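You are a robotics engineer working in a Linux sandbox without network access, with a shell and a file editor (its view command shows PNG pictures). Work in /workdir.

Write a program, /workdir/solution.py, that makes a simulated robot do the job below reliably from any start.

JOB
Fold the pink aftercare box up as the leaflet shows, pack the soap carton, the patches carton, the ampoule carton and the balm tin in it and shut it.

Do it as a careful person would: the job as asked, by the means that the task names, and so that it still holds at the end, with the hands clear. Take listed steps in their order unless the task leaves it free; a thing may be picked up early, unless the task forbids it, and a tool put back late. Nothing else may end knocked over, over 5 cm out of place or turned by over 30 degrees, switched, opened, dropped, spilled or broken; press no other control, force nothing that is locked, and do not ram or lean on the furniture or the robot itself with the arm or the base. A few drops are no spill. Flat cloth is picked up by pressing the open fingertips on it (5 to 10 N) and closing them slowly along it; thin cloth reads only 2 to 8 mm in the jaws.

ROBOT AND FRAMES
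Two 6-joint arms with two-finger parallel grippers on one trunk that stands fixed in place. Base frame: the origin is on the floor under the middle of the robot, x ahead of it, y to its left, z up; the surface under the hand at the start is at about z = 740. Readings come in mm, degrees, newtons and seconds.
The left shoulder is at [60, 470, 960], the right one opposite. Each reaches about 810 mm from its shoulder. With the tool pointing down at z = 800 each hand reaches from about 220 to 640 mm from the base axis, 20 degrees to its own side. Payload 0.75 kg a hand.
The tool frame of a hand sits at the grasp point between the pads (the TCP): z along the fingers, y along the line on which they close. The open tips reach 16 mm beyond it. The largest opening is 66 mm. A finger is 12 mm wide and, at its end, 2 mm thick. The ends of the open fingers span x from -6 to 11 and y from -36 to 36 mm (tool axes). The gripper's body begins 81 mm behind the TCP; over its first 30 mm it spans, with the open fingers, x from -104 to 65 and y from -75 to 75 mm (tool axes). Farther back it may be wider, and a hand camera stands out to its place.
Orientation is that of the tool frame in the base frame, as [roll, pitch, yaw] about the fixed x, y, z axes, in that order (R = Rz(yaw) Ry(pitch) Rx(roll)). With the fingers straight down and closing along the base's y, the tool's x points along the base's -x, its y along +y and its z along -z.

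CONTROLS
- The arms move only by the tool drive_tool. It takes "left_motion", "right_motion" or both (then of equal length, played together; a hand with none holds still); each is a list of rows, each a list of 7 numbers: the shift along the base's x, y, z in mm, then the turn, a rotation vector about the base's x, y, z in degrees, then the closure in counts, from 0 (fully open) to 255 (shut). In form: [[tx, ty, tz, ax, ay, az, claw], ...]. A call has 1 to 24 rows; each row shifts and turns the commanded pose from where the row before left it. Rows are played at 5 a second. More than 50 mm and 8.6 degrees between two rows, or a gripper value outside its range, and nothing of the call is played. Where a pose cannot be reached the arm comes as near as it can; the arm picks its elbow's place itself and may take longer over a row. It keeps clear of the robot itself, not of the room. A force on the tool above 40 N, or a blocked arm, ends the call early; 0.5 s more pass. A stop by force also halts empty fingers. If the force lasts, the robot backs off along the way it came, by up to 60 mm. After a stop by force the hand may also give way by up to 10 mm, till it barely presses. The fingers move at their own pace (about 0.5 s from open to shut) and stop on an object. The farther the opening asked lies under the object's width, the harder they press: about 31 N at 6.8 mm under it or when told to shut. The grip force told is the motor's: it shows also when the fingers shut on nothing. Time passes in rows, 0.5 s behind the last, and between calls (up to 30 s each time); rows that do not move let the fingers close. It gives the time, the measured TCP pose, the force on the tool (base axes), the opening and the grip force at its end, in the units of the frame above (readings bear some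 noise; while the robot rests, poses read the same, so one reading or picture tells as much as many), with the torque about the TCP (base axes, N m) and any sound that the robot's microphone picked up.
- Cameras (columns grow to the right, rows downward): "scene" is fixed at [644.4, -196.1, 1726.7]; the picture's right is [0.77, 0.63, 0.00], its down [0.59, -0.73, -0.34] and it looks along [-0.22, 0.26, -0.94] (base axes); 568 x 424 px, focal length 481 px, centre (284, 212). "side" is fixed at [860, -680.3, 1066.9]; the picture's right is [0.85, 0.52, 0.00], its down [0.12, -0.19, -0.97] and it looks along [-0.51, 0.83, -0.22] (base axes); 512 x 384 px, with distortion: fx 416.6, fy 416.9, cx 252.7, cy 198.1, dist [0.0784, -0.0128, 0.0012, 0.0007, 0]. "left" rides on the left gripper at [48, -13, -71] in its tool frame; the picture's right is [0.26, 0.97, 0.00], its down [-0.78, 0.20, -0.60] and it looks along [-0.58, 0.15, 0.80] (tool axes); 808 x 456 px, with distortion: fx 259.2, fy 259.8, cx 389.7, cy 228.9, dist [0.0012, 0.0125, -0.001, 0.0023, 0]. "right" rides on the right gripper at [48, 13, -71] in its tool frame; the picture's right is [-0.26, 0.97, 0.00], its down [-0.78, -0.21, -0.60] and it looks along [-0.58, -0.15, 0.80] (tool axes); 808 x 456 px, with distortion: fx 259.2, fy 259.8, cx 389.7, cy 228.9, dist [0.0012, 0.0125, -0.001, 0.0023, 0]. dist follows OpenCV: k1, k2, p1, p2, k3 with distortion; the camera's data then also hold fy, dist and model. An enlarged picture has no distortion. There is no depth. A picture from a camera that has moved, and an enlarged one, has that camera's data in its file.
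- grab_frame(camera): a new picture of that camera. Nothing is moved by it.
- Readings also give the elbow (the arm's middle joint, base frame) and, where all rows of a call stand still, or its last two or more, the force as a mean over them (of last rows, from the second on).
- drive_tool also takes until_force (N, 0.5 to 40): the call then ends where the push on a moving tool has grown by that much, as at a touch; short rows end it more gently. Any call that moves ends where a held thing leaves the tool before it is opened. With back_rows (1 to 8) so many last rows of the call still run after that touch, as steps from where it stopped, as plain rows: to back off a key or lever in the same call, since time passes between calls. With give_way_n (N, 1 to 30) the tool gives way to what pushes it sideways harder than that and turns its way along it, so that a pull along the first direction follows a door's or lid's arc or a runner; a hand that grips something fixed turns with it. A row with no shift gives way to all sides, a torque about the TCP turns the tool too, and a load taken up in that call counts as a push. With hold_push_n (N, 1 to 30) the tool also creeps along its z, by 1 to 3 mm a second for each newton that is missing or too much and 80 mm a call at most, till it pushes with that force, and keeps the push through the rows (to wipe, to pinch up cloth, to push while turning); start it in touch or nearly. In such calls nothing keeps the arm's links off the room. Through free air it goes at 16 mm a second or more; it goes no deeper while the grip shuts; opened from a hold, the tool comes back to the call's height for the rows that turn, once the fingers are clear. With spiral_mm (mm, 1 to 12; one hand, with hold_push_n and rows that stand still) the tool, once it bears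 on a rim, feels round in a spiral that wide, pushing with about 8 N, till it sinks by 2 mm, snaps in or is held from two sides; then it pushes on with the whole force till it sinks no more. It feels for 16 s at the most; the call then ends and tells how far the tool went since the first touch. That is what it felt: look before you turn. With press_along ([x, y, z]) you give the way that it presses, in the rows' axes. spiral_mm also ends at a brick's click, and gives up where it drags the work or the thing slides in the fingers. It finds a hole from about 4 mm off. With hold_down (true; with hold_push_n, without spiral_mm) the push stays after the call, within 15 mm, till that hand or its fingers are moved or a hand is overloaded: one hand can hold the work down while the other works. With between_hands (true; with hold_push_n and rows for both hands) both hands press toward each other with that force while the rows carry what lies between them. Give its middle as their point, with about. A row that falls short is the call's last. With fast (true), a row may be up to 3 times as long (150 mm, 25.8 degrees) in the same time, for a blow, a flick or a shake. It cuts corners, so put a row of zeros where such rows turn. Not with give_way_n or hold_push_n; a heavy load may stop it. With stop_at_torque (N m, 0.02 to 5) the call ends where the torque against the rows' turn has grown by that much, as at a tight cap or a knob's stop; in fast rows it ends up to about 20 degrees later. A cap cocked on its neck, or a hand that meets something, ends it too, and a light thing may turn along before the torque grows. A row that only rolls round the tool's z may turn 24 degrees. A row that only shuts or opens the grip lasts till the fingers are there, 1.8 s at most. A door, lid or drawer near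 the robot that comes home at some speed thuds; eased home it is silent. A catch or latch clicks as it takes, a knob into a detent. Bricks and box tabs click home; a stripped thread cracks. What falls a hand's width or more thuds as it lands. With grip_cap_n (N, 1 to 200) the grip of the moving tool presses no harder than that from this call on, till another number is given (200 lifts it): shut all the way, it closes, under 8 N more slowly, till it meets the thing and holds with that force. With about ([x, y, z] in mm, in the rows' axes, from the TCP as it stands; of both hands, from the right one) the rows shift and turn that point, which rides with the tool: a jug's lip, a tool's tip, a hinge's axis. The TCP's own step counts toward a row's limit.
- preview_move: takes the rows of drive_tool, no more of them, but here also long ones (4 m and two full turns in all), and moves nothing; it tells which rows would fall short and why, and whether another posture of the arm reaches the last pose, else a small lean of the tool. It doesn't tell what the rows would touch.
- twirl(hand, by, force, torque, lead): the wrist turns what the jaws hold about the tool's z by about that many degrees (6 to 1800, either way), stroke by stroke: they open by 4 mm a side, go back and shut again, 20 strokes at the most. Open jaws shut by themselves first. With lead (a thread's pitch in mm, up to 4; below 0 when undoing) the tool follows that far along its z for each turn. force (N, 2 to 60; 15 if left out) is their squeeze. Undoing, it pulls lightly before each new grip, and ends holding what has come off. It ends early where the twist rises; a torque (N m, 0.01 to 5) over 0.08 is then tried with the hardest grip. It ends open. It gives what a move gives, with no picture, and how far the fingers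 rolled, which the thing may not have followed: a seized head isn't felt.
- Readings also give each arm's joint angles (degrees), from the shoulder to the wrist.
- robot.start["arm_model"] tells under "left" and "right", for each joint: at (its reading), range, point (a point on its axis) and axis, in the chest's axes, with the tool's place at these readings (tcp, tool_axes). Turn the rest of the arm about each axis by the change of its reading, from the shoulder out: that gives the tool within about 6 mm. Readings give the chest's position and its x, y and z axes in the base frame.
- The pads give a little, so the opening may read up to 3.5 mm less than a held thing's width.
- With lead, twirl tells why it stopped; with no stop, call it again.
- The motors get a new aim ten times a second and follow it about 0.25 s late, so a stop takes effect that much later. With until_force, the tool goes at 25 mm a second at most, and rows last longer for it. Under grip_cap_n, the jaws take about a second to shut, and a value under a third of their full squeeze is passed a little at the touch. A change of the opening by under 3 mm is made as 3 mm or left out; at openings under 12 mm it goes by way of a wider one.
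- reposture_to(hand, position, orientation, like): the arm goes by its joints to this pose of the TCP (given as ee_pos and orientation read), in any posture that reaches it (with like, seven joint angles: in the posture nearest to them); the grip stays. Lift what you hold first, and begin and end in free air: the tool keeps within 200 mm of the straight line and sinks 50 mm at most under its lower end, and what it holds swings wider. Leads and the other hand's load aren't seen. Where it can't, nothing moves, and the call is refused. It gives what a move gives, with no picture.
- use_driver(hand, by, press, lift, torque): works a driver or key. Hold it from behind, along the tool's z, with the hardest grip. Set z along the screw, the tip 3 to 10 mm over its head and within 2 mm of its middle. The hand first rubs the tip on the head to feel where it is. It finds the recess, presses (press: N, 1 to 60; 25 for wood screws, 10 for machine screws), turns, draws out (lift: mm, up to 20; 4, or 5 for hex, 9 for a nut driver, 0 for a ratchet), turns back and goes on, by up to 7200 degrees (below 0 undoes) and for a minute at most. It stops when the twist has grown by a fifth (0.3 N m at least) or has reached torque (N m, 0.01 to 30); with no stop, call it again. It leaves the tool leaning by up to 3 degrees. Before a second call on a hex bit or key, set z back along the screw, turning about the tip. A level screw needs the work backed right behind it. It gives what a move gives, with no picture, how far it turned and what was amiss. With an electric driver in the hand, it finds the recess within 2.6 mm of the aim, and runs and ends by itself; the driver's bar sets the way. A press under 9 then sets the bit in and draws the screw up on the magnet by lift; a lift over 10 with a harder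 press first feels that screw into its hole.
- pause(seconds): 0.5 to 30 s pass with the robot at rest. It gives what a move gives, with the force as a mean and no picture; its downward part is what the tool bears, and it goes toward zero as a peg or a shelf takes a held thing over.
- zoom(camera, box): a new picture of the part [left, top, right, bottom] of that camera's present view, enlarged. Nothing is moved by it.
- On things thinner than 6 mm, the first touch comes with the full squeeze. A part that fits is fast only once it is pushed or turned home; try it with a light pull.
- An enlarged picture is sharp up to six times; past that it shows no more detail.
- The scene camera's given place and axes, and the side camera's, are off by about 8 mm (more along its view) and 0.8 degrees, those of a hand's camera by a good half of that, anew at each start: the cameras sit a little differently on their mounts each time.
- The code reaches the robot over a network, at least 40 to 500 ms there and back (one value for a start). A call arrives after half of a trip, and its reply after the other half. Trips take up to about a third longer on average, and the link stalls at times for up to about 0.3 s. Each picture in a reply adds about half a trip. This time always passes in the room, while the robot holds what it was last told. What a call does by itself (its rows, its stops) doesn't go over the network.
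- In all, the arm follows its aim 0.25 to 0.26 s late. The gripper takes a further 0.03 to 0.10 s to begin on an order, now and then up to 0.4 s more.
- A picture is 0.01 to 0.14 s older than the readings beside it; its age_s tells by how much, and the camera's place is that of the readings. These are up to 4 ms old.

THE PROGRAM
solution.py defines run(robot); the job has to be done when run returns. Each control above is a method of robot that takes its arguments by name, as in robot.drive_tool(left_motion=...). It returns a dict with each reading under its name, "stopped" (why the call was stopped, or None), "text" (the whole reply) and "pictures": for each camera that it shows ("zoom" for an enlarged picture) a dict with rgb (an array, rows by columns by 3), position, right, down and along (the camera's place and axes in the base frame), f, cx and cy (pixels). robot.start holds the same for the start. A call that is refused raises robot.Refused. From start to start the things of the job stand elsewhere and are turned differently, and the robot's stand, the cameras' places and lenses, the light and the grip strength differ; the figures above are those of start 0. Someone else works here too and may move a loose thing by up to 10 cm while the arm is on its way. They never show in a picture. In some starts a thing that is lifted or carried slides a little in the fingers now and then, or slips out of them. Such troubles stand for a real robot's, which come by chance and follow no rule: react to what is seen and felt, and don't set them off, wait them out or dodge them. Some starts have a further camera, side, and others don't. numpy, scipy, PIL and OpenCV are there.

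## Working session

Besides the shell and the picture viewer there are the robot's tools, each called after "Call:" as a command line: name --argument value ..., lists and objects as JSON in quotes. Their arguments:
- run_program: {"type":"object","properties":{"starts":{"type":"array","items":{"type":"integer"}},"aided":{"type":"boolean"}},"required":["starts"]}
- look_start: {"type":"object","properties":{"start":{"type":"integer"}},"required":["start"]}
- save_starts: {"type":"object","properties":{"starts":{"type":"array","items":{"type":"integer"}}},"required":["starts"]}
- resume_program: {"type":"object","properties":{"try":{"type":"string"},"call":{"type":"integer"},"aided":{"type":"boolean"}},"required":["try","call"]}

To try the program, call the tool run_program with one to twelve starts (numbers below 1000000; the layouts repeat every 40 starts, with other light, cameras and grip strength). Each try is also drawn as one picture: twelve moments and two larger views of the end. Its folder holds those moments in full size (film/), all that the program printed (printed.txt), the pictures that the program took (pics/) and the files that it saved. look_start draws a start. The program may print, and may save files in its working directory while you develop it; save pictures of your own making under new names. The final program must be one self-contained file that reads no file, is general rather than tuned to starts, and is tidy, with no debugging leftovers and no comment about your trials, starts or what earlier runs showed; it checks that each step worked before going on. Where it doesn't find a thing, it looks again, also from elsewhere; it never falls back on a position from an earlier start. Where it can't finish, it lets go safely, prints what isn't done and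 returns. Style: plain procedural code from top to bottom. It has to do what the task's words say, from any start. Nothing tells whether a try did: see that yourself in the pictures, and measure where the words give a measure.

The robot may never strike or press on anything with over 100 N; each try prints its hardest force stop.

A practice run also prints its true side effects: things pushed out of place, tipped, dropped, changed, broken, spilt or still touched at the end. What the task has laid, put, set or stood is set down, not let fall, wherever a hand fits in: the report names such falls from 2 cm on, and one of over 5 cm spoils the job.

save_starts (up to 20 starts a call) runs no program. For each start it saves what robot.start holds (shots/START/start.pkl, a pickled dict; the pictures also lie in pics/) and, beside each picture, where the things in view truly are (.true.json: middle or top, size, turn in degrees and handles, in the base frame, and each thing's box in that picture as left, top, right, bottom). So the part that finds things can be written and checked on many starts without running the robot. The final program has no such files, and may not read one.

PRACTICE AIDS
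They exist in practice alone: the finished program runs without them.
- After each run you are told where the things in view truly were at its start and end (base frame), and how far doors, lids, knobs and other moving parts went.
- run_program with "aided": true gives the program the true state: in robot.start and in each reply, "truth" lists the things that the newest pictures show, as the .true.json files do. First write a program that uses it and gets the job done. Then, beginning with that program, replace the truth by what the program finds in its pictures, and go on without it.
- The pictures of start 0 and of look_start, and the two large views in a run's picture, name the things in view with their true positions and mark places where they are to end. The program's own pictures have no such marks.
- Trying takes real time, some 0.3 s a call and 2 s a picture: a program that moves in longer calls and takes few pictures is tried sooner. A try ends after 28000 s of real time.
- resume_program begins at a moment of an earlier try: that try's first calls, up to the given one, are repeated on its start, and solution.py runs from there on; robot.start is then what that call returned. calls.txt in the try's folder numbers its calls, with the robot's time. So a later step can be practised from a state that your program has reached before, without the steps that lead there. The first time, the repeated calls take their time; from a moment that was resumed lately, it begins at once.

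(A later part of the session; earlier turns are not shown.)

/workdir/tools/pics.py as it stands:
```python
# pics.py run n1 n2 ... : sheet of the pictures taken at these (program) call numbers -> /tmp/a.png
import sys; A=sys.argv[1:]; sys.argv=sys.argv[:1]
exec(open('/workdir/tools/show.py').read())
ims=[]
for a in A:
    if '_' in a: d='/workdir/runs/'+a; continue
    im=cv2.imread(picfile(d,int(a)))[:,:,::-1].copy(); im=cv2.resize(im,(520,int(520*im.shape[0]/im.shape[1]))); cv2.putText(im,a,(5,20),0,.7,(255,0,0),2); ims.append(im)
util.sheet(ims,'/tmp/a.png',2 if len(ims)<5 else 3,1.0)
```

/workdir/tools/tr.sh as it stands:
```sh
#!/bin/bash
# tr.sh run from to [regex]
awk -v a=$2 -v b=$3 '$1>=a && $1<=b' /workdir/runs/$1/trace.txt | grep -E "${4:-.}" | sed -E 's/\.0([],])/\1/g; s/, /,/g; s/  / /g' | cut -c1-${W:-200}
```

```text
truly, at the start (base frame, mm): pink aftercare box middle [381.0, 126.0, 741.0], turned -52.0 degrees; soap carton middle [488.0, -91.0, 758.0], turned -49.0 degrees; pink aftercare box inside top [383.0, 127.0, 743.0], turned -52.0 degrees; patches carton middle [637.0, -94.0, 757.0], turned -49.0 degrees; ampoule carton middle [571.0, -18.0, 757.0], turned -49.0 degrees; balm tin middle [554.0, -166.0, 757.0], turned -49.0 degrees; pink aftercare box back wall middle [454.0, 183.0, 741.0], turned to -0.0 degrees (shut 90.0, open 0.0); pink aftercare box right side middle [450.0, 38.0, 741.0], turned to -0.0 degrees (shut 90.0, open 0.0); pink aftercare box front wall middle [308.0, 69.0, 741.0], turned to -0.0 degrees (shut 90.0, open 0.0); pink aftercare box right back ear middle [522.0, 94.0, 741.0], turned to 0.0 degrees (shut 90.0, open 0.0); pink aftercare box left side middle [312.0, 214.0, 741.0], turned to -0.0 degrees (shut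 90.0, open 0.0); pink aftercare box wall top middle [286.0, 51.0, 741.0], turned to -0.0 degrees (shut 90.0, open 0.0); pink aftercare box right front ear middle [377.0, -19.0, 741.0], turned to -0.0 degrees (shut 90.0, open 0.0); pink aftercare box left back ear middle [385.0, 271.0, 741.0], turned to 0.0 degrees (shut 90.0, open 0.0); pink aftercare box left front ear middle [239.0, 157.0, 741.0], turned to -0.0 degrees (shut 90.0, open 0.0); pink aftercare box inner wall middle [263.0, 34.0, 741.0], turned to -0.0 degrees (shut 90.0, open 0.0)
truly, at the end (base frame, mm): pink aftercare box middle [371.0, 85.0, 741.0], turned -42.0 degrees; soap carton middle [369.0, 135.0, 753.0], turned -44.0 degrees; pink aftercare box inside top [372.0, 87.0, 743.0], turned -42.0 degrees; patches carton middle [425.0, 82.0, 752.0], turned -42.0 degrees; ampoule carton middle [392.0, 44.0, 752.0], turned -40.0 degrees; balm tin middle [330.0, 92.0, 752.0], turned -35.0 degrees; pink aftercare box lid flap middle [411.0, 130.0, 914.0], turned to 43.2 degrees (shut 90.0, open 0.0); pink aftercare box left lid wing middle [355.0, 192.0, 841.0], turned to 84.5 degrees (shut 90.0, open 0.0); pink aftercare box right front ear middle [372.0, 0.0, 767.0], turned to 89.6 degrees (shut 90.0, open 0.0); pink aftercare box lid middle [430.0, 151.0, 842.0], turned to 50.0 degrees (shut 90.0, open 0.0); aftercare board middle [562.0, -93.0, 744.0], turned -49.0 degrees; pink aftercare box right side middle [436.0, 27.0, 767.0], turned to 89.2 degrees (shut 90.0, open 0.0); pink aftercare box wall top middle [329.0, 38.0, 793.0], turned to 81.0 degrees (shut 90.0, open 0.0); pink aftercare box right lid wing middle [479.0, 81.0, 841.0], turned to 86.1 degrees (shut 90.0, open 0.0); pink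 aftercare box front wall middle [327.0, 36.0, 767.0], turned to 89.5 degrees (shut 90.0, open 0.0); pink aftercare box inner wall middle [331.0, 41.0, 768.0], turned to 98.1 degrees (shut 90.0, open 0.0)
truly, parts that move: pink aftercare box back wall turns from 90 (shut) to 0 (open) degrees: -0 at the start, -1 to 90.5 on the way, 50.6 at the end; pink aftercare box right side turns from 90 (shut) to 0 (open) degrees: -0 at the start, -0 to 144.1 on the way, 89.2 at the end; pink aftercare box front wall turns from 90 (shut) to 0 (open) degrees: -0 at the start, -1.6 to 91.9 on the way, 89.5 at the end; pink aftercare box right back ear turns from 90 (shut) to 0 (open) degrees: 0 at the start, -21.8 to 145.8 on the way, 86.5 at the end; pink aftercare box left side turns from 90 (shut) to 0 (open) degrees: -0 at the start, -0 to 138.2 on the way, 89.1 at the end; pink aftercare box wall top turns from 90 (shut) to 0 (open) degrees: -0 at the start, -3.5 to 90.5 on the way, 81 at the end; pink aftercare box right front ear turns from 90 (shut) to 0 (open) degrees: -0 at the start, -21.8 to 133.8 on the way, 89.6 at the end; pink aftercare box left back ear turns from 90 (shut) to 0 (open) degrees: 0 at the start, -7.4 to 144.5 on the way, 86.5 at the end
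Could not roll the front wall in: the right hand cannot reach a pose
Could not shut the lid: the lid does not stay shut
Could not shut the lid: the box is not to be seen from near

start 27: the program ran to its end; ended at 2142 s after 1042 calls; force stops 1, the hardest at 42 N; side effects: none; picture: runs/074_start27/film.png
truly, at the start (base frame, mm): pink aftercare box middle [328.0, 99.0, 741.0], turned -13.0 degrees; soap carton middle [474.0, -85.0, 758.0], turned -43.0 degrees; pink aftercare box inside top [328.0, 101.0, 743.0], turned -13.0 degrees; patches carton middle [623.0, -74.0, 757.0], turned -43.0 degrees; ampoule carton middle [550.0, -5.0, 757.0], turned -43.0 degrees; balm tin middle [547.0, -154.0, 757.0], turned -43.0 degrees; pink aftercare box back wall middle [349.0, 189.0, 741.0], turned to -0.0 degrees (shut 90.0, open 0.0); pink aftercare box right back ear middle [458.0, 163.0, 741.0], turned to 0.0 degrees (shut 90.0, open 0.0); pink aftercare box lid middle [369.0, 274.0, 741.0], turned to -0.0 degrees (shut 90.0, open 0.0); pink aftercare box right side middle [437.0, 73.0, 741.0], turned to -0.0 degrees (shut 90.0, open 0.0); pink aftercare box right lid wing middle [468.0, 253.0, 741.0], turned to 0.0 degrees (shut 90.0, open 0.0); pink aftercare box left back ear middle [240.0, 214.0, 741.0], turned to 0.0 degrees (shut 90.0, open 0.0); pink aftercare box left side middle [219.0, 125.0, 741.0], turned to -0.0 degrees (shut 90.0, open 0.0); pink aftercare box left lid wing middle [272.0, 300.0, 741.0], turned to 0.0 degrees (shut 90.0, open 0.0); pink aftercare box front wall middle [307.0, 9.0, 741.0], turned to -0.0 degrees (shut 90.0, open 0.0); pink aftercare box lid flap middle [388.0, 354.0, 741.0], turned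 to 0.0 degrees (shut 90.0, open 0.0)
truly, at the end (base frame, mm): pink aftercare box middle [369.0, 81.0, 741.0], turned -42.0 degrees; soap carton middle [360.0, 127.0, 753.0], turned -42.0 degrees; pink aftercare box inside top [370.0, 82.0, 743.0], turned -42.0 degrees; patches carton middle [416.0, 79.0, 752.0], turned -42.0 degrees; ampoule carton middle [387.0, 39.0, 752.0], turned -41.0 degrees; balm tin middle [330.0, 84.0, 752.0], turned -30.0 degrees; pink aftercare box wall top middle [327.0, 33.0, 793.0], turned to 83.6 degrees (shut 90.0, open 0.0); pink aftercare box lid flap middle [407.0, 124.0, 917.0], turned to 30.4 degrees (shut 90.0, open 0.0); pink aftercare box right front ear middle [370.0, -5.0, 767.0], turned to 89.6 degrees (shut 90.0, open 0.0); pink aftercare box front wall middle [325.0, 31.0, 767.0], turned to 89.5 degrees (shut 90.0, open 0.0); pink aftercare box inner wall middle [330.0, 36.0, 768.0], turned to 95.6 degrees (shut 90.0, open 0.0); pink aftercare box right lid wing middle [474.0, 75.0, 840.0], turned to 89.4 degrees (shut 90.0, open 0.0); pink aftercare box left front ear middle [284.0, 72.0, 767.0], turned to 89.6 degrees (shut 90.0, open 0.0); pink aftercare box right side middle [434.0, 23.0, 767.0], turned to 89.5 degrees (shut 90.0, open 0.0); pink aftercare box lid middle [426.0, 144.0, 842.0], turned to 51.3 degrees (shut 90.0, open 0.0); pink aftercare box left lid wing middle [350.0, 186.0, 840.0], turned to 83.8 degrees (shut 90.0, open 0.0)
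truly, parts that move: pink aftercare box back wall turns from 90 (shut) to 0 (open) degrees: -0 at the start, -1 to 90.5 on the way, 51.3 at the end; pink aftercare box right back ear turns from 90 (shut) to 0 (open) degrees: 0 at the start, -9.3 to 144.8 on the way, 86.8 at the end; pink aftercare box lid turns from 90 (shut) to 0 (open) degrees: -0 at the start, -2.1 to 87.4 on the way, 51.3 at the end; pink aftercare box right side turns from 90 (shut) to 0 (open) degrees: -0 at the start, -0 to 139.1 on the way, 89.5 at the end; pink aftercare box right lid wing turns from 90 (shut) to 0 (open) degrees: 0 at the start, 0 to 152.6 on the way, 89.4 at the end; pink aftercare box left back ear turns from 90 (shut) to 0 (open) degrees: 0 at the start, -7 to 147.4 on the way, 86.9 at the end; pink aftercare box left side turns from 90 (shut) to 0 (open) degrees: -0 at the start, -0 to 138 on the way, 89.6 at the end; pink aftercare box left lid wing turns from 90 (shut) to 0 (open) degrees: 0 at the start, 0 to 141.5 on the way, 83.8 at the end
Could not fold the right side up: stopped in row 1 (left hand): the force on the tool passed its limit at 42 N (the readings are from after the stop); the commanded pose is now the measured one
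Could not crease the wings: the right wing does not stay up
Could not shut the lid: the box is not to be seen from near
Could not shut the lid: the box is not to be seen from near

start 28: the program ran to its end; ended at 1550 s after 809 calls; force stops 1, the hardest at 40 N; side effects: none; picture: runs/074_start28/film.png
truly, at the start (base frame, mm): pink aftercare box middle [336.0, 94.0, 741.0], turned -43.0 degrees; soap carton middle [473.0, -88.0, 758.0], turned -52.0 degrees; pink aftercare box inside top [337.0, 95.0, 743.0], turned -43.0 degrees; patches carton middle [622.0, -99.0, 757.0], turned -52.0 degrees; ampoule carton middle [560.0, -20.0, 757.0], turned -52.0 degrees; balm tin middle [535.0, -167.0, 757.0], turned -52.0 degrees; pink aftercare box right front ear middle [356.0, -50.0, 741.0], turned to -0.0 degrees (shut 90.0, open 0.0); pink aftercare box front wall middle [273.0, 26.0, 741.0], turned to -0.0 degrees (shut 90.0, open 0.0); pink aftercare box inner wall middle [235.0, -16.0, 741.0], turned to -0.0 degrees (shut 90.0, open 0.0); pink aftercare box wall top middle [254.0, 5.0, 741.0], turned to -0.0 degrees (shut 90.0, open 0.0); pink aftercare box left front ear middle [191.0, 102.0, 741.0], turned to -0.0 degrees (shut 90.0, open 0.0); pink aftercare box left side middle [253.0, 170.0, 741.0], turned to -0.0 degrees (shut 90.0, open 0.0); pink aftercare box right side middle [418.0, 18.0, 741.0], turned to -0.0 degrees (shut 90.0, open 0.0); pink aftercare box back wall middle [398.0, 162.0, 741.0], turned to -0.0 degrees (shut 90.0, open 0.0); pink aftercare box left back ear middle [316.0, 237.0, 741.0], turned to 0.0 degrees (shut 90.0, open 0.0); aftercare board middle [547.0, -93.0, 744.0], turned -52.0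 degrees
truly, at the end (base frame, mm): pink aftercare box middle [318.0, 31.0, 741.0], turned -46.0 degrees; soap carton middle [473.0, -88.0, 758.0], turned -52.0 degrees; pink aftercare box inside top [320.0, 32.0, 743.0], turned -46.0 degrees; patches carton middle [622.0, -99.0, 757.0], turned -52.0 degrees; ampoule carton middle [560.0, -20.0, 757.0], turned -52.0 degrees; balm tin middle [535.0, -167.0, 757.0], turned -52.0 degrees; pink aftercare box wall top middle [273.0, -14.0, 793.0], turned to 87.2 degrees (shut 90.0, open 0.0); pink aftercare box inner wall middle [276.0, -11.0, 768.0], turned to 91.9 degrees (shut 90.0, open 0.0); pink aftercare box left side middle [258.0, 93.0, 767.0], turned to 89.6 degrees (shut 90.0, open 0.0); pink aftercare box left front ear middle [233.0, 28.0, 767.0], turned to 89.6 degrees (shut 90.0, open 0.0); pink aftercare box front wall middle [270.0, -16.0, 767.0], turned to 89.4 degrees (shut 90.0, open 0.0); pink aftercare box left back ear middle [325.0, 118.0, 767.0], turned to 85.2 degrees (shut 90.0, open 0.0); pink aftercare box left lid wing middle [358.0, 185.0, 832.0], turned to 87.8 degrees (shut 90.0, open 0.0); pink aftercare box right front ear middle [313.0, -55.0, 767.0], turned to 89.6 degrees (shut 90.0, open 0.0); pink aftercare box right back ear middle [407.0, 35.0, 767.0], turned to 84.3 degrees (shut 90.0, open 0.0); pink aftercare box lid middle [425.0, 134.0, 817.0], turned to 16.4 degrees (shut 90.0, open 0.0)
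truly, parts that move: pink aftercare box right front ear turns from 90 (shut) to 0 (open) degrees: -0 at the start, -12.9 to 136.5 on the way, 89.6 at the end; pink aftercare box front wall turns from 90 (shut) to 0 (open) degrees: -0 at the start, -1.1 to 91.1 on the way, 89.4 at the end; pink aftercare box inner wall turns from 90 (shut) to 0 (open) degrees: -0 at the start, -0 to 122.3 on the way, 91.9 at the end; pink aftercare box wall top turns from 90 (shut) to 0 (open) degrees: -0 at the start, -2.8 to 94.4 on the way, 87.2 at the end; pink aftercare box left front ear turns from 90 (shut) to 0 (open) degrees: -0 at the start, -8.2 to 133.7 on the way, 89.6 at the end; pink aftercare box left side turns from 90 (shut) to 0 (open) degrees: -0 at the start, -0 to 138.6 on the way, 89.6 at the end; pink aftercare box right side turns from 90 (shut) to 0 (open) degrees: -0 at the start, -0 to 140.8 on the way, 89.1 at the end; pink aftercare box back wall turns from 90 (shut) to 0 (open) degrees: -0 at the start, -1.3 to 36 on the way, 33.8 at the end
Could not crease the wings: stopped in row 1 (left hand): the force on the tool passed its limit at 40 N (the readings are from after the stop); the commanded pose is now the measured one
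Could not find the items: the balm tin is not to be seen
Could not find the items: the balm tin is not to be seen

start 29: the program ran to its end; ended at 1791 s after 913 calls; force stops 0; side effects: none; picture: runs/074_start29/film.png
truly, at the start (base frame, mm): pink aftercare box middle [348.0, 79.0, 741.0], turned -26.0 degrees; soap carton middle [477.0, -112.0, 758.0], turned -39.0 degrees; pink aftercare box inside top [349.0, 80.0, 743.0], turned -26.0 degrees; patches carton middle [624.0, -88.0, 757.0], turned -39.0 degrees; ampoule carton middle [546.0, -26.0, 757.0], turned -39.0 degrees; balm tin middle [555.0, -174.0, 757.0], turned -39.0 degrees; pink aftercare box left side middle [247.0, 128.0, 741.0], turned to -0.0 degrees (shut 90.0, open 0.0); pink aftercare box left front ear middle [207.0, 44.0, 741.0], turned to -0.0 degrees (shut 90.0, open 0.0); pink aftercare box front wall middle [308.0, -4.0, 741.0], turned to -0.0 degrees (shut 90.0, open 0.0); pink aftercare box wall top middle [295.0, -30.0, 741.0], turned to -0.0 degrees (shut 90.0, open 0.0); pink aftercare box left back ear middle [287.0, 210.0, 741.0], turned to 0.0 degrees (shut 90.0, open 0.0); pink aftercare box back wall middle [388.0, 162.0, 741.0], turned to -0.0 degrees (shut 90.0, open 0.0); pink aftercare box inner wall middle [282.0, -56.0, 741.0], turned to -0.0 degrees (shut 90.0, open 0.0); pink aftercare box right front ear middle [408.0, -54.0, 741.0], turned to -0.0 degrees (shut 90.0, open 0.0); pink aftercare box right side middle [449.0, 30.0, 741.0], turned to -0.0 degrees (shut 90.0, open 0.0); pink aftercare box left lid wing middle [337.0, 287.0, 741.0], turned to 0.0 degrees (shut 90.0, open 0.0)
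truly, at the end (base frame, mm): pink aftercare box middle [359.0, 79.0, 741.0], turned -42.0 degrees; soap carton middle [353.0, 123.0, 753.0], turned -42.0 degrees; pink aftercare box inside top [361.0, 81.0, 743.0], turned -42.0 degrees; patches carton middle [407.0, 79.0, 752.0], turned -38.0 degrees; ampoule carton middle [377.0, 40.0, 752.0], turned -42.0 degrees; balm tin middle [318.0, 83.0, 752.0], turned -22.0 degrees; pink aftercare box wall top middle [317.0, 33.0, 793.0], turned to 75.7 degrees (shut 90.0, open 0.0); pink aftercare box lid flap middle [398.0, 121.0, 914.0], turned to 44.8 degrees (shut 90.0, open 0.0); pink aftercare box right front ear middle [359.0, -6.0, 768.0], turned to 89.6 degrees (shut 90.0, open 0.0); pink aftercare box front wall middle [314.0, 30.0, 767.0], turned to 89.6 degrees (shut 90.0, open 0.0); pink aftercare box inner wall middle [319.0, 35.0, 769.0], turned to 103.2 degrees (shut 90.0, open 0.0); pink aftercare box right lid wing middle [465.0, 74.0, 841.0], turned to 90.9 degrees (shut 90.0, open 0.0); pink aftercare box right side middle [424.0, 21.0, 767.0], turned to 89.0 degrees (shut 90.0, open 0.0); pink aftercare box left front ear middle [274.0, 71.0, 768.0], turned to 89.6 degrees (shut 90.0, open 0.0); pink aftercare box lid middle [418.0, 143.0, 842.0], turned to 50.1 degrees (shut 90.0, open 0.0); pink aftercare box left lid wing middle [343.0, 186.0, 841.0], turned to 83.7 degrees (shut 90.0, open 0.0)
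truly, parts that move: pink aftercare box left side turns from 90 (shut) to 0 (open) degrees: -0 at the start, -0 to 138.5 on the way, 89 at the end; pink aftercare box left front ear turns from 90 (shut) to 0 (open) degrees: -0 at the start, -8.1 to 133.6 on the way, 89.6 at the end; pink aftercare box front wall turns from 90 (shut) to 0 (open) degrees: -0 at the start, -2.3 to 91 on the way, 89.6 at the end; pink aftercare box wall top turns from 90 (shut) to 0 (open) degrees: -0 at the start, -4.3 to 80.6 on the way, 75.7 at the end; pink aftercare box left back ear turns from 90 (shut) to 0 (open) degrees: 0 at the start, -8.1 to 145.6 on the way, 86.5 at the end; pink aftercare box back wall turns from 90 (shut) to 0 (open) degrees: -0 at the start, -0.9 to 90.5 on the way, 51.3 at the end; pink aftercare box inner wall turns from 90 (shut) to 0 (open) degrees: -0 at the start, -0 to 120.1 on the way, 103.2 at the end; pink aftercare box right front ear turns from 90 (shut) to 0 (open) degrees: -0 at the start, -16.8 to 132.4 on the way, 89.6 at the end
Could not shut the lid: the box is not to be seen from near
Could not shut the lid: the box is not to be seen from near

start 30: the program ran to its end; ended at 1725 s after 885 calls; force stops 0; side effects: none; picture: runs/074_start30/film.png
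truly, at the start (base frame, mm): pink aftercare box middle [336.0, 113.0, 741.0], turned -50.0 degrees; soap carton middle [444.0, -91.0, 758.0], turned -51.0 degrees; pink aftercare box inside top [337.0, 114.0, 743.0], turned -50.0 degrees; patches carton middle [592.0, -100.0, 757.0], turned -51.0 degrees; ampoule carton middle [530.0, -22.0, 757.0], turned -51.0 degrees; balm tin middle [506.0, -169.0, 757.0], turned -51.0 degrees; pink aftercare box back wall middle [407.0, 171.0, 741.0], turned to -0.0 degrees (shut 90.0, open 0.0); pink aftercare box left back ear middle [335.0, 257.0, 741.0], turned to 0.0 degrees (shut 90.0, open 0.0); pink aftercare box right front ear middle [336.0, -33.0, 741.0], turned to -0.0 degrees (shut 90.0, open 0.0); pink aftercare box lid middle [474.0, 227.0, 741.0], turned to -0.0 degrees (shut 90.0, open 0.0); pink aftercare box left side middle [264.0, 199.0, 741.0], turned to -0.0 degrees (shut 90.0, open 0.0); pink aftercare box left lid wing middle [412.0, 306.0, 741.0], turned to 0.0 degrees (shut 90.0, open 0.0); pink aftercare box right back ear middle [478.0, 85.0, 741.0], turned to 0.0 degrees (shut 90.0, open 0.0); pink aftercare box right side middle [407.0, 26.0, 741.0], turned to -0.0 degrees (shut 90.0, open 0.0); pink aftercare box inner wall middle [221.0, 17.0, 741.0], turned to -0.0 degrees (shut 90.0, open 0.0); pink aftercare box wall top middle [243.0, 35.0, 741.0], turned to -0.0 degrees (shut 90.0, open 0.0)
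truly, at the end (base frame, mm): pink aftercare box middle [360.0, 82.0, 741.0], turned -42.0 degrees; soap carton middle [355.0, 125.0, 753.0], turned -41.0 degrees; pink aftercare box inside top [361.0, 84.0, 743.0], turned -42.0 degrees; patches carton middle [417.0, 75.0, 752.0], turned -45.0 degrees; ampoule carton middle [377.0, 41.0, 752.0], turned -41.0 degrees; balm tin middle [322.0, 86.0, 752.0], turned -37.0 degrees; pink aftercare box lid flap middle [399.0, 125.0, 917.0], turned to 31.3 degrees (shut 90.0, open 0.0); pink aftercare box left lid wing middle [343.0, 187.0, 840.0], turned to 87.0 degrees (shut 90.0, open 0.0); aftercare board middle [518.0, -96.0, 744.0], turned -51.0 degrees; pink aftercare box right front ear middle [360.0, -3.0, 767.0], turned to 89.6 degrees (shut 90.0, open 0.0); pink aftercare box lid middle [417.0, 146.0, 842.0], turned to 51.1 degrees (shut 90.0, open 0.0); pink aftercare box right side middle [425.0, 24.0, 767.0], turned to 89.1 degrees (shut 90.0, open 0.0); pink aftercare box wall top middle [318.0, 35.0, 793.0], turned to 80.6 degrees (shut 90.0, open 0.0); pink aftercare box front wall middle [315.0, 33.0, 767.0], turned to 89.5 degrees (shut 90.0, open 0.0); pink aftercare box right lid wing middle [465.0, 76.0, 840.0], turned to 89.4 degrees (shut 90.0, open 0.0); pink aftercare box inner wall middle [320.0, 38.0, 768.0], turned to 98.5 degrees (shut 90.0, open 0.0)
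truly, parts that move: pink aftercare box back wall turns from 90 (shut) to 0 (open) degrees: -0 at the start, -1 to 90.5 on the way, 51.3 at the end; pink aftercare box left back ear turns from 90 (shut) to 0 (open) degrees: 0 at the start, -4.7 to 143.6 on the way, 86.5 at the end; pink aftercare box right front ear turns from 90 (shut) to 0 (open) degrees: -0 at the start, -22 to 137.2 on the way, 89.6 at the end; pink aftercare box lid turns from 90 (shut) to 0 (open) degrees: -0 at the start, -0.3 to 87.3 on the way, 51.1 at the end; pink aftercare box left side turns from 90 (shut) to 0 (open) degrees: -0 at the start, -0 to 136.8 on the way, 89.1 at the end; pink aftercare box left lid wing turns from 90 (shut) to 0 (open) degrees: 0 at the start, 0 to 147.4 on the way, 87 at the end; pink aftercare box right back ear turns from 90 (shut) to 0 (open) degrees: 0 at the start, -22 to 145.8 on the way, 86.5 at the end; pink aftercare box right side turns from 90 (shut) to 0 (open) degrees: -0 at the start, -0 to 144.1 on the way, 89.1 at the end
Could not shut the lid: the box is not to be seen from near
Could not shut the lid: the box is not to be seen from near

start 31: the program ran to its end; ended at 2015 s after 884 calls; force stops 1, the hardest at 40 N; side effects: none; picture: runs/074_start31/film.png
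truly, at the start (base frame, mm): pink aftercare box middle [321.0, 135.0, 741.0], turned -56.0 degrees; soap carton middle [476.0, -71.0, 758.0], turned -56.0 degrees; pink aftercare box inside top [322.0, 136.0, 743.0], turned -56.0 degrees; patches carton middle [623.0, -93.0, 757.0], turned -56.0 degrees; ampoule carton middle [567.0, -9.0, 757.0], turned -56.0 degrees; balm tin middle [531.0, -154.0, 757.0], turned -56.0 degrees; pink aftercare box right front ear middle [307.0, -9.0, 741.0], turned to -0.0 degrees (shut 90.0, open 0.0); pink aftercare box right side middle [383.0, 42.0, 741.0], turned to -0.0 degrees (shut 90.0, open 0.0); pink aftercare box back wall middle [397.0, 187.0, 741.0], turned to -0.0 degrees (shut 90.0, open 0.0); pink aftercare box left side middle [258.0, 228.0, 741.0], turned to -0.0 degrees (shut 90.0, open 0.0); pink aftercare box left back ear middle [334.0, 279.0, 741.0], turned to 0.0 degrees (shut 90.0, open 0.0); pink aftercare box front wall middle [244.0, 83.0, 741.0], turned to -0.0 degrees (shut 90.0, open 0.0); pink aftercare box left front ear middle [181.0, 176.0, 741.0], turned to -0.0 degrees (shut 90.0, open 0.0); pink aftercare box wall top middle [220.0, 67.0, 741.0], turned to -0.0 degrees (shut 90.0, open 0.0); aftercare board middle [549.0, -82.0, 744.0], turned -56.0 degrees; pink aftercare box inner wall middle [197.0, 51.0, 741.0], turned to -0.0 degrees (shut 90.0, open 0.0)
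truly, at the end (base frame, mm): pink aftercare box middle [368.0, 83.0, 741.0], turned -42.0 degrees; soap carton middle [361.0, 128.0, 753.0], turned -41.0 degrees; pink aftercare box inside top [370.0, 84.0, 743.0], turned -42.0 degrees; patches carton middle [418.0, 76.0, 752.0], turned -42.0 degrees; ampoule carton middle [385.0, 40.0, 752.0], turned -42.0 degrees; balm tin middle [328.0, 88.0, 752.0], turned -47.0 degrees; pink aftercare box left back ear middle [368.0, 169.0, 767.0], turned to 89.5 degrees (shut 90.0, open 0.0); pink aftercare box left lid wing middle [311.0, 142.0, 770.0], turned to 88.0 degrees (shut 90.0, open 0.0); pink aftercare box left side middle [304.0, 141.0, 767.0], turned to 89.7 degrees (shut 90.0, open 0.0); pink aftercare box back wall middle [414.0, 133.0, 767.0], turned to 88.0 degrees (shut 90.0, open 0.0); pink aftercare box lid middle [373.0, 88.0, 789.0], turned to 95.1 degrees (shut 90.0, open 0.0); pink aftercare box left front ear middle [283.0, 75.0, 767.0], turned to 89.6 degrees (shut 90.0, open 0.0); pink aftercare box wall top middle [326.0, 36.0, 793.0], turned to 84.1 degrees (shut 90.0, open 0.0); pink aftercare box right back ear middle [454.0, 91.0, 767.0], turned to 89.5 degrees (shut 90.0, open 0.0); pink aftercare box lid flap middle [331.0, 42.0, 765.0], turned to 84.7 degrees (shut 90.0, open 0.0); pink aftercare box inner wall middle [328.0, 39.0, 768.0], turned to 95.1 degrees (shut 90.0, open 0.0)
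truly, parts that move: pink aftercare box right front ear turns from 90 (shut) to 0 (open) degrees: -0 at the start, -23.3 to 137.8 on the way, 89.6 at the end; pink aftercare box right side turns from 90 (shut) to 0 (open) degrees: -0 at the start, -0 to 144.6 on the way, 89.7 at the end; pink aftercare box back wall turns from 90 (shut) to 0 (open) degrees: -0 at the start, -0.8 to 90.5 on the way, 88 at the end; pink aftercare box left side turns from 90 (shut) to 0 (open) degrees: -0 at the start, -0 to 138.1 on the way, 89.7 at the end; pink aftercare box left back ear turns from 90 (shut) to 0 (open) degrees: 0 at the start, -7.2 to 147.1 on the way, 89.5 at the end; pink aftercare box front wall turns from 90 (shut) to 0 (open) degrees: -0 at the start, -0.1 to 90.6 on the way, 89.5 at the end; pink aftercare box left front ear turns from 90 (shut) to 0 (open) degrees: -0 at the start, -7.3 to 133.3 on the way, 89.6 at the end; pink aftercare box wall top turns from 90 (shut) to 0 (open) degrees: -0 at the start, -0.1 to 91.2 on the way, 84.1 at the end
Could not crease the wings: stopped in row 1 (left hand): the force on the tool passed its limit at 40 N (the readings are from after the stop); the commanded pose is now the measured one

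start 32: the program ran to its end; ended at 1721 s after 797 calls; force stops 0; side effects: none; picture: runs/074_start32/film.png
truly, at the start (base frame, mm): pink aftercare box middle [302.0, 120.0, 741.0], turned -35.0 degrees; soap carton middle [458.0, -67.0, 758.0], turned -51.0 degrees; pink aftercare box inside top [303.0, 122.0, 743.0], turned -35.0 degrees; patches carton middle [606.0, -76.0, 757.0], turned -51.0 degrees; ampoule carton middle [544.0, 2.0, 757.0], turned -51.0 degrees; balm tin middle [520.0, -144.0, 757.0], turned -51.0 degrees; pink aftercare box back wall middle [355.0, 196.0, 741.0], turned to -0.0 degrees (shut 90.0, open 0.0); pink aftercare box right side middle [395.0, 57.0, 741.0], turned to -0.0 degrees (shut 90.0, open 0.0); pink aftercare box front wall middle [250.0, 44.0, 741.0], turned to -0.0 degrees (shut 90.0, open 0.0); pink aftercare box right back ear middle [447.0, 132.0, 741.0], turned to 0.0 degrees (shut 90.0, open 0.0); pink aftercare box left side middle [210.0, 184.0, 741.0], turned to -0.0 degrees (shut 90.0, open 0.0); pink aftercare box wall top middle [234.0, 21.0, 741.0], turned to -0.0 degrees (shut 90.0, open 0.0); pink aftercare box right front ear middle [342.0, -19.0, 741.0], turned to -0.0 degrees (shut 90.0, open 0.0); pink aftercare box left back ear middle [262.0, 259.0, 741.0], turned to 0.0 degrees (shut 90.0, open 0.0); pink aftercare box lid middle [404.0, 268.0, 741.0], turned to -0.0 degrees (shut 90.0, open 0.0); pink aftercare box inner wall middle [218.0, -3.0, 741.0], turned to -0.0 degrees (shut 90.0, open 0.0)
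truly, at the end (base frame, mm): pink aftercare box middle [356.0, 81.0, 741.0], turned -42.0 degrees; soap carton middle [350.0, 120.0, 753.0], turned -43.0 degrees; pink aftercare box inside top [357.0, 82.0, 743.0], turned -42.0 degrees; patches carton middle [407.0, 71.0, 752.0], turned -43.0 degrees; ampoule carton middle [375.0, 36.0, 752.0], turned -42.0 degrees; balm tin middle [315.0, 87.0, 752.0], turned -38.0 degrees; pink aftercare box left back ear middle [356.0, 167.0, 767.0], turned to 89.6 degrees (shut 90.0, open 0.0); pink aftercare box left lid wing middle [298.0, 140.0, 770.0], turned to 88.0 degrees (shut 90.0, open 0.0); pink aftercare box left side middle [292.0, 139.0, 767.0], turned to 89.8 degrees (shut 90.0, open 0.0); pink aftercare box back wall middle [402.0, 131.0, 767.0], turned to 87.7 degrees (shut 90.0, open 0.0); pink aftercare box lid middle [361.0, 86.0, 789.0], turned to 95.3 degrees (shut 90.0, open 0.0); pink aftercare box left front ear middle [271.0, 72.0, 767.0], turned to 89.6 degrees (shut 90.0, open 0.0); pink aftercare box wall top middle [313.0, 34.0, 793.0], turned to 84.4 degrees (shut 90.0, open 0.0); pink aftercare box right back ear middle [442.0, 88.0, 767.0], turned to 89.6 degrees (shut 90.0, open 0.0); pink aftercare box lid flap middle [319.0, 40.0, 765.0], turned to 84.3 degrees (shut 90.0, open 0.0); pink aftercare box inner wall middle [316.0, 37.0, 768.0], turned to 94.8 degrees (shut 90.0, open 0.0)
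truly, parts that move: pink aftercare box back wall turns from 90 (shut) to 0 (open) degrees: -0 at the start, -1.2 to 90.5 on the way, 87.7 at the end; pink aftercare box right side turns from 90 (shut) to 0 (open) degrees: -0 at the start, -0 to 138.7 on the way, 89.8 at the end; pink aftercare box front wall turns from 90 (shut) to 0 (open) degrees: -0 at the start, -0.4 to 91.4 on the way, 89.5 at the end; pink aftercare box right back ear turns from 90 (shut) to 0 (open) degrees: 0 at the start, -9.1 to 143.8 on the way, 89.6 at the end; pink aftercare box left side turns from 90 (shut) to 0 (open) degrees: -0 at the start, -0 to 139 on the way, 89.8 at the end; pink aftercare box wall top turns from 90 (shut) to 0 (open) degrees: -0 at the start, -2.1 to 90.6 on the way, 84.4 at the end; pink aftercare box right front ear turns from 90 (shut) to 0 (open) degrees: -0 at the start, -9.1 to 133.5 on the way, 89.6 at the end; pink aftercare box left back ear turns from 90 (shut) to 0 (open) degrees: 0 at the start, -9.1 to 144.3 on the way, 89.6 at the end
```

```bash
cd /workdir; for d in runs/074_*; do echo "== $d"; grep -h 'PRINT\|GAVE\|END\|REFUSED\|~ end' $d/log.txt | cut -c1-170; done
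```

```text
== runs/074_start20
PRINT 481 Could not crease the wings: stopped in row 4 (left hand): the force on the tool passed its limit at 41 N (the readings are from after the stop); the commanded p
PRINT 775 Could not pack the patches carton: the patches carton does not get into the box
PRINT 853 Could not pack the patches carton: the patches carton is not to be seen
GAVE UP
== runs/074_start21
PRINT 345 Could not roll the front wall in: stopped in row 4 (right hand): the force on the tool passed its limit at 40 N (the readings are from after the stop); the comm
  REFUSED 351 it found no way there; nothing moved
PRINT 815 Could not shut the lid: the box is not to be seen from near
PRINT 871 Could not shut the lid: the box is not to be seen from near
GAVE UP
== runs/074_start23
PRINT 783 Could not shut the lid: stopped in row 5 (left hand): the force on the tool passed its limit at 48 N (the readings are from after the stop); the commanded pose 
PRINT 871 Could not shut the lid: stopped in row 7 (left hand): the force on the tool passed its limit at 40 N (the readings are from after the stop); the commanded pose 
GAVE UP
== runs/074_start24
PRINT 266 Could not fold the front ears in: the left front ear does not stay in
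PRINT 328 Could not fold the front ears in: the left front ear does not stay in
GAVE UP
== runs/074_start25
PRINT 442 Could not crease the wings: stopped in row 2 (left hand): the force on the tool passed its limit at 40 N (the readings are from after the stop); the commanded p
PRINT 482 Could not crease the wings: stopped in row 4 (left hand): the force on the tool passed its limit at 40 N (the readings are from after the stop); the commanded p
GAVE UP
== runs/074_start26
PRINT 365 Could not roll the front wall in: the right hand cannot reach a pose
PRINT 1003 Could not shut the lid: the lid does not stay shut
PRINT 1066 Could not shut the lid: the box is not to be seen from near
GAVE UP
== runs/074_start27
PRINT 187 Could not fold the right side up: stopped in row 1 (left hand): the force on the tool passed its limit at 42 N (the readings are from after the stop); the comma
PRINT 611 Could not crease the wings: the right wing does not stay up
PRINT 1002 Could not shut the lid: the box is not to be seen from near
PRINT 1039 Could not shut the lid: the box is not to be seen from near
GAVE UP
== runs/074_start28
PRINT 555 Could not crease the wings: stopped in row 1 (left hand): the force on the tool passed its limit at 40 N (the readings are from after the stop); the commanded p
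PRINT 758 Could not find the items: the balm tin is not to be seen
PRINT 806 Could not find the items: the balm tin is not to be seen
GAVE UP
== runs/074_start29
PRINT 873 Could not shut the lid: the box is not to be seen from near
PRINT 910 Could not shut the lid: the box is not to be seen from near
GAVE UP
== runs/074_start30
PRINT 819 Could not shut the lid: the box is not to be seen from near
PRINT 882 Could not shut the lid: the box is not to be seen from near
GAVE UP
== runs/074_start31
PRINT 469 Could not crease the wings: stopped in row 1 (left hand): the force on the tool passed its limit at 40 N (the readings are from after the stop); the commanded p
END call 883 t 2014
   ~ end 884 lbe90 lw88 ls90 bw88 lid95 lfe90 wt84 rbe90 fl85 iw95 [368,83,-42,0]
== runs/074_start32
END call 796 t 1720
   ~ end 797 lbe90 lw88 ls90 bw88 lid95 lfe90 wt84 rbe90 fl84 iw95 [356,81,-42,0]
```

```bash
cd /workdir; for s in 21 29 30 32; do echo == $s; awk '/^STEP 15/{f=1} f' runs/074_start$s/log.txt | head -15 | cut -c1-150; done
```

```text
== 21
STEP 15 shut the lid call 735 t 1570
 look 740 hold_front r   83/1.00/1.4 [316,27,-46] err [-1,4,1] nudge 0.2 lfe=84(90) wt=73(87)
 look 751 shut_lid r   246/0.90/0.6 [361,84,-42] err [1,5,0] nudge 0.5 lfe=84(90) wt=73(85) iw=89(94)
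 look 755 shut_lid l   181/0.96/0.7 [362,84,-41] err [2,5,1] nudge 0.5 wt=73(85) bw=28(26) lid=22(24) fl=50(50)
   swing_lid_over 762 ->  
   ~ tuck_flap 769 bw90 lid88 fl8 lbe90 wt85 rbe90 fw90 iw94 lw88 rw90 [364,78,-42,0]
   tuck_flap 771 ->  
   ~ shut_lid 774 fl25 lid52 lw88 rw90 bw51 lbe87 rbe87 wt85 ls90 rs89 [364,78,-42,0]
 look 777 shut_lid l   105/0.86/2.5 [372,82,-41] err [8,4,1] nudge 0.1 lfe=84(90) wt=73(85) bw=51(51) lid=52(52) fl=84(25)
 look 781 shut_lid r FAILED wide 165/0.63/0.6 [372,82,-41] err [8,4,1] nudge 0.0 lfe=84(90) wt=73(85) iw=89(94) fl=84(25)
 look 785 find_box r FAILED wide 45/0.21/3.2 [372,82,-41] err [8,4,1] nudge 0.0 lfe=84(90) wt=73(85) iw=89(94) fl=84(25)
 look 788 find_box r   252/0.70/0.9 [365,81,-42] err [1,3,-0] nudge 0.2 wt=73(85) iw=89(94) fl=84(25)
 look 791 shut_lid r FAILED wide 174/0.65/0.6 [365,81,-42] err [1,3,-0] nudge 0.0 lfe=84(90) wt=73(85) iw=89(94) fl=84(25)
 look 795 find_box r FAILED wide 173/0.69/0.8 [365,81,-42] err [1,3,-0] nudge 0.0 lfe=84(90) wt=73(85) iw=89(94) fl=84(25)
 look 798 find_box r   255/0.70/0.9 [364,80,-42] err [0,2,-0] nudge 0.1 wt=73(85) iw=89(94) fl=84(25)
== 29
STEP 15 shut the lid call 782 t 1545
 look 787 hold_front r   56/1.00/2.0 [314,23,-46] err [2,1,1] nudge 0.0 iw=95(102)
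 look 798 shut_lid r   268/0.89/0.6 [361,85,-42] err [1,3,0] nudge 0.2 iw=95(103)
 look 802 shut_lid l   173/0.97/0.8 [361,82,-42] err [1,-0,-0] nudge 0.6 bw=40(40) lid=-0(-0) fl=54(53)
   swing_lid_over 809 ->  
   ~ tuck_flap 816 bw90 lid86 fl29 rbe90 wt76 lbe90 fw90 iw103 rw91 lfe90 [360,80,-42,0]
   tuck_flap 818 ->  
   ~ shut_lid 821 fl45 lid50 rw91 lw84 bw51 rbe86 lbe86 wt76 rs89 ls89 [359,79,-42,0]
 look 824 shut_lid l  direct 80/0.89/2.5 [353,78,-43] err [-6,-1,-1] nudge 0.0 bw=54(51) lid=49(50) lw=90(84) fl=85(45)
 look 828 shut_lid r FAILED wide 200/0.66/0.6 [353,78,-43] err [-6,-1,-1] nudge 0.0 iw=95(103) lw=89(84) fl=85(45)
 look 832 find_box r FAILED wide 68/0.26/3.0 [353,78,-43] err [-6,-1,-1] nudge 0.0 iw=95(103) lw=90(84) fl=85(45)
 look 835 find_box r FAILED wide 261/0.68/0.9 [353,78,-43] err [-6,-1,-1] nudge 0.0 iw=95(103) lw=89(84) fl=85(45)
 look 839 find_box r FAILED wide 221/0.68/0.9 [353,78,-43] err [-6,-1,-1] nudge 0.0 iw=95(103) fl=85(45)
 look 842 find_box r   159/0.79/0.6 [362,80,-42] err [3,1,-0] nudge 0.1 iw=95(103) lw=90(84) fl=85(45)
 look 845 shut_lid r FAILED wide 189/0.66/0.6 [362,80,-42] err [3,1,-0] nudge 0.0 iw=95(103) lw=90(84) fl=85(45)
== 30
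STEP 15 shut the lid call 709 t 1394
 look 714 hold_front r   79/1.00/1.4 [322,29,-46] err [0,2,0] nudge 0.0 
 look 725 shut_lid r   235/0.85/0.6 [359,88,-42] err [-2,3,0] nudge 0.1 
 look 729 shut_lid l   157/0.98/0.9 [361,89,-41] err [0,4,1] nudge 0.5 bw=40(39) lid=-0(-0) fl=56(55)
   swing_lid_over 736 ->  
   ~ tuck_flap 743 bw90 lid87 fl13 wt81 lbe90 rbe90 fw90 iw98 lw88 rw89 [362,85,-42,0]
   tuck_flap 745 ->  
   ~ shut_lid 748 fl31 lid51 rw89 lw87 bw51 lbe86 rbe86 wt81 ls89 rs89 [360,82,-42,0]
 look 751 shut_lid l   80/0.74/2.5 [370,88,-41] err [10,6,1] nudge 0.1 bw=51(51) lid=54(51) fl=86(31)
 look 755 shut_lid r FAILED wide 174/0.65/0.6 [370,88,-41] err [10,6,1] nudge 0.0 fl=85(31)
 look 759 find_box r FAILED wide 62/0.30/2.5 [370,88,-41] err [10,6,1] nudge 0.0 fl=86(31)
 look 762 find_box r FAILED wide 254/0.69/0.9 [370,88,-41] err [10,6,1] nudge 0.0 fl=86(31)
 look 765 find_box r FAILED wide 204/0.67/0.9 [370,88,-41] err [10,6,1] nudge 0.0 fl=86(31)
 look 768 find_box r   176/0.81/0.9 [359,83,-42] err [-1,1,0] nudge 0.3 fl=86(31)
 look 771 shut_lid r FAILED wide 177/0.65/0.6 [359,83,-42] err [-1,1,0] nudge 0.0 fl=85(31)
== 32
STEP 15 shut the lid call 753 t 1621
 look 758 hold_front r   63/0.98/1.6 [318,28,-45] err [6,3,1] nudge 0.1 
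 look 769 shut_lid r   252/0.88/0.6 [362,84,-42] err [7,4,0] nudge 0.4 
 look 773 shut_lid l   173/0.97/0.9 [362,84,-42] err [7,4,0] nudge 0.2 bw=42(40) lid=-2(-0) fl=57(56)
   swing_lid_over 780 ->  
   ~ tuck_flap 787 bw88 lid95 rbe90 lbe90 wt84 fw90 iw95 fl85 rw91 lw88 [358,83,-42,0]
   tuck_flap 789 ->  
   ~ shut_lid 792 lid95 bw88 rbe90 lbe90 wt84 rw91 lw88 rs90 ls90 iw95 [356,81,-42,0]
 look 795 shut_lid l   93/0.99/2.2 [365,84,-43] err [9,3,-1] nudge 0.1 bw=84(88) lid=95(95) fl=87(nan)
END call 796 t 1720
   ~ end 797 lbe90 lw88 ls90 bw88 lid95 lfe90 wt84 rbe90 fl84 iw95 [356,81,-42,0]
```

```bash
cd /workdir && for p in "21 756 768" "29 803 815" "30 730 742" "32 774 786"; do set -- $p; echo == $1; tools/tr.sh 074_start$1 $2 $3 'swing|tuck' | cut -c1-110| grep -v '^... tuck_flap l.* r '; done; echo == 19;  tools/tr.sh 073_start19 848 872 'swing|tuck' | cut -c1-110 | tail -9
```

```text
== 21
758 swing_lid_over r [0.6,-93.7,32] off [0.5,-3.7,-2] F [2,-5,3] w 23.2/24 g 0.1
759 swing_lid_over r [0.2,-75.3,32.7] off [0.2,-2.3,-1.3] F [1,-8,2] w 23.2/24 g 0.1
760 swing_lid_over l [-1.2,207.8,54.3] off [-1.1,1.7,-2] F [10,7,-4] w 46.4/46 g 0.0
761 swing_lid_over l [0.2,55.3,80.2] off [0,6,21.3] F [-2,3,13] w 54.3/62 g 0.1
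762 swing_lid_over l [1.8,53.1,75.3] off [1.6,4.2,16] F [-15,1,23] w 58.9/62 g 0.0
763 tuck_flap r [1,-64.8,141.9] off [1,-2.9,-0.4] F [1,-8,-0] w 23.2/24 g 0.0
764 tuck_flap r [4,-51.1,97] off [3.9,-0.3,-0.7] F [3,-6,2] w 23.2/24 g 0.1
766 tuck_flap r [2.1,-110.9,79.3] off [2.1,-2.4,-2] F [-2,8,-3] w 23.2/24 g 0.0
767 tuck_flap l [-0.9,48.2,41.7] off [-1.1,4.8,2] F [1,2,21] w 58.1/57 g 4.4
== 29
805 swing_lid_over r [-1.5,-92.5,33.1] off [-1.5,-2.5,-0.9] F [2,-6,3] w 25.8/24 g 0.0
806 swing_lid_over r [-1.2,-73.5,33.2] off [-1.3,-0.4,-0.8] F [2,-7,2] w 25.8/24 g 0.1
807 swing_lid_over l [0.6,209.9,45.6] off [0.7,-1.7,-0.9] F [11,5,-4] w 47.3/46 g 0.1
808 swing_lid_over l [0.3,55.6,66.6] off [0.2,6.5,7.7] F [-4,2,6] w 56.2/62 g 0.9
809 swing_lid_over l [0.9,53.5,59.7] off [0.8,4.4,0.6] F [-7,-0,5] w 61.3/62 g 0.7
810 tuck_flap r [0.3,-65,140.2] off [0.2,-1.5,0.4] F [2,-8,-0] w 25.8/24 g 0.1
811 tuck_flap r [0.9,-49.1,96.6] off [0.8,1.8,-1.1] F [3,-10,1] w 25.7/24 g 0.2
813 tuck_flap r [-0.3,-108.1,80.2] off [-0.4,0.4,-1.1] F [-2,7,-2] w 22.9/24 g 0.0
814 tuck_flap l [1.2,43.7,41.8] off [1.1,0.2,2.1] F [2,-1,17] w 57.4/57 g 4.4
== 30
732 swing_lid_over r [-2.2,-90.5,33.2] off [-2.1,-0.6,-0.8] F [2,-7,3] w 25.2/24 g 0.0
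733 swing_lid_over r [-1.6,-74.1,32.8] off [-1.7,-1,-1.1] F [2,-7,2] w 25.2/24 g 0.0
734 swing_lid_over l [-1.1,213.1,41] off [-1,-0.3,-2] F [9,7,-4] w 46.4/46 g 0.0
735 swing_lid_over l [0.3,56.9,78.7] off [0,7.9,19.6] F [-12,4,21] w 52.2/62 g 0.1
736 swing_lid_over l [3.7,58.7,75.6] off [3.3,9.8,16.4] F [-10,5,21] w 59.0/62 g 0.0
737 tuck_flap r [0.2,-65.3,137.4] off [0.1,-0.9,-0.7] F [1,-8,0] w 25.2/24 g 0.1
738 tuck_flap r [1.9,-53.5,91.4] off [1.8,-2.5,-6.2] F [1,-16,1] w 25.2/24 g 0.1
740 tuck_flap r [1.1,-108.3,80.2] off [1.1,0.2,-1.1] F [-2,8,-3] w 25.2/24 g 0.0
741 tuck_flap l [-1,50.5,41.8] off [-1.2,7,2.2] F [1,1,20] w 58.7/57 g 4.2
== 32
776 swing_lid_over r [-2,-89.7,31.1] off [-2,0.4,-2.9] F [2,-6,3] w 24.0/24 g 0.1
777 swing_lid_over r [-2.6,-73.8,31.5] off [-2.6,-0.8,-2.5] F [2,-7,2] w 24.0/24 g 0.0
778 swing_lid_over l [-0.5,209.3,47.6] off [-0.4,-1.4,0.2] F [9,4,-3] w 46.8/46 g 0.0
779 swing_lid_over l [-0.4,50.8,66.7] off [-0.4,1.6,7.8] F [-4,1,5] w 55.8/62 g 1.8
780 swing_lid_over l [0.8,49.1,59.8] off [0.7,0,0.7] F [-8,-1,4] w 62.4/62 g 0.7
781 tuck_flap r [-2.9,-66.8,134.7] off [-2.9,-1.9,-2.8] F [1,-7,1] w 24.0/24 g 0.0
782 tuck_flap r [-3.3,-50.6,97.1] off [-3.3,0.2,-0.6] F [2,-10,4] w 24.0/24 g 0.2
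784 tuck_flap r [-1.6,-109.4,79] off [-1.6,-0.9,-2.3] F [-2,7,-2] w 24.0/24 g 0.0
785 tuck_flap l [-2.5,47.3,37.3] off [-2.5,3.7,-2.4] F [3,-0,14] w 57.0/57 g 2.3
== 19
857 swing_lid_over l [0,53,76.8] off [0,0.7,3.4] F [0,3,8] w 54.8/54 g 0.1
859 swing_lid_over l [0.9,53.8,61.2] off [0.7,4.7,2.2] F [-6,0,6] w 62.2/62 g 1.8
861 tuck_flap r [-0,-67.3,134.2] off [0,-0.9,-0.1] F [2,-8,0] w 23.2/24 g 0.0
863 tuck_flap r [-1.5,-51,99.4] off [-1.5,-0.1,1.8] F [2,-9,2] w 23.2/24 g 0.0
865 tuck_flap l [-0.8,52,46.9] off [-0.9,7.8,0.2] F [6,3,1] w 58.8/59 g 1.1 r [2.1,-57,59.6] off [2,2.2,2] F [
866 tuck_flap r [0.5,-107.5,82.3] off [0.6,1,0.9] F [-2,6,-4] w 23.2/24 g 0.1
868 tuck_flap l [-1,49.8,37.7] off [-1.1,6.2,-1.9] F [0,1,16] w 56.8/57 g 2.3
870 tuck_flap l [-1.1,49.8,37.7] off [-1.1,6.2,-1.9] F [-1,1,15] w 56.8/57 g 2.4 r [0.1,-108.4,82] off [0.2,0.
872 tuck_flap l [0.8,47.9,72.5] off [0.8,-0.6,1.1] F [1,-0,-4] w 55.8/57 g 0.0
```

```bash
cd /workdir && python tools/pics.py 073_start19 860 862 864 867 074_start21 769 074_start29 816
```

```text
Traceback (most recent call last):
  File "/workdir/tools/pics.py", line 7, in <module>
    im=cv2.imread(picfile(d,int(a)))[:,:,::-1].copy(); im=cv2.resize(im,(520,int(520*im.shape[0]/im.shape[1]))); cv2.putText(im,a,(5,20),0,.7,(255,0,0),2); ims.append(im)
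                  ~~~~~~~^^^^^^^^^^
  File "<string>", line 7, in picfile
ValueError: 769 is not in list
```

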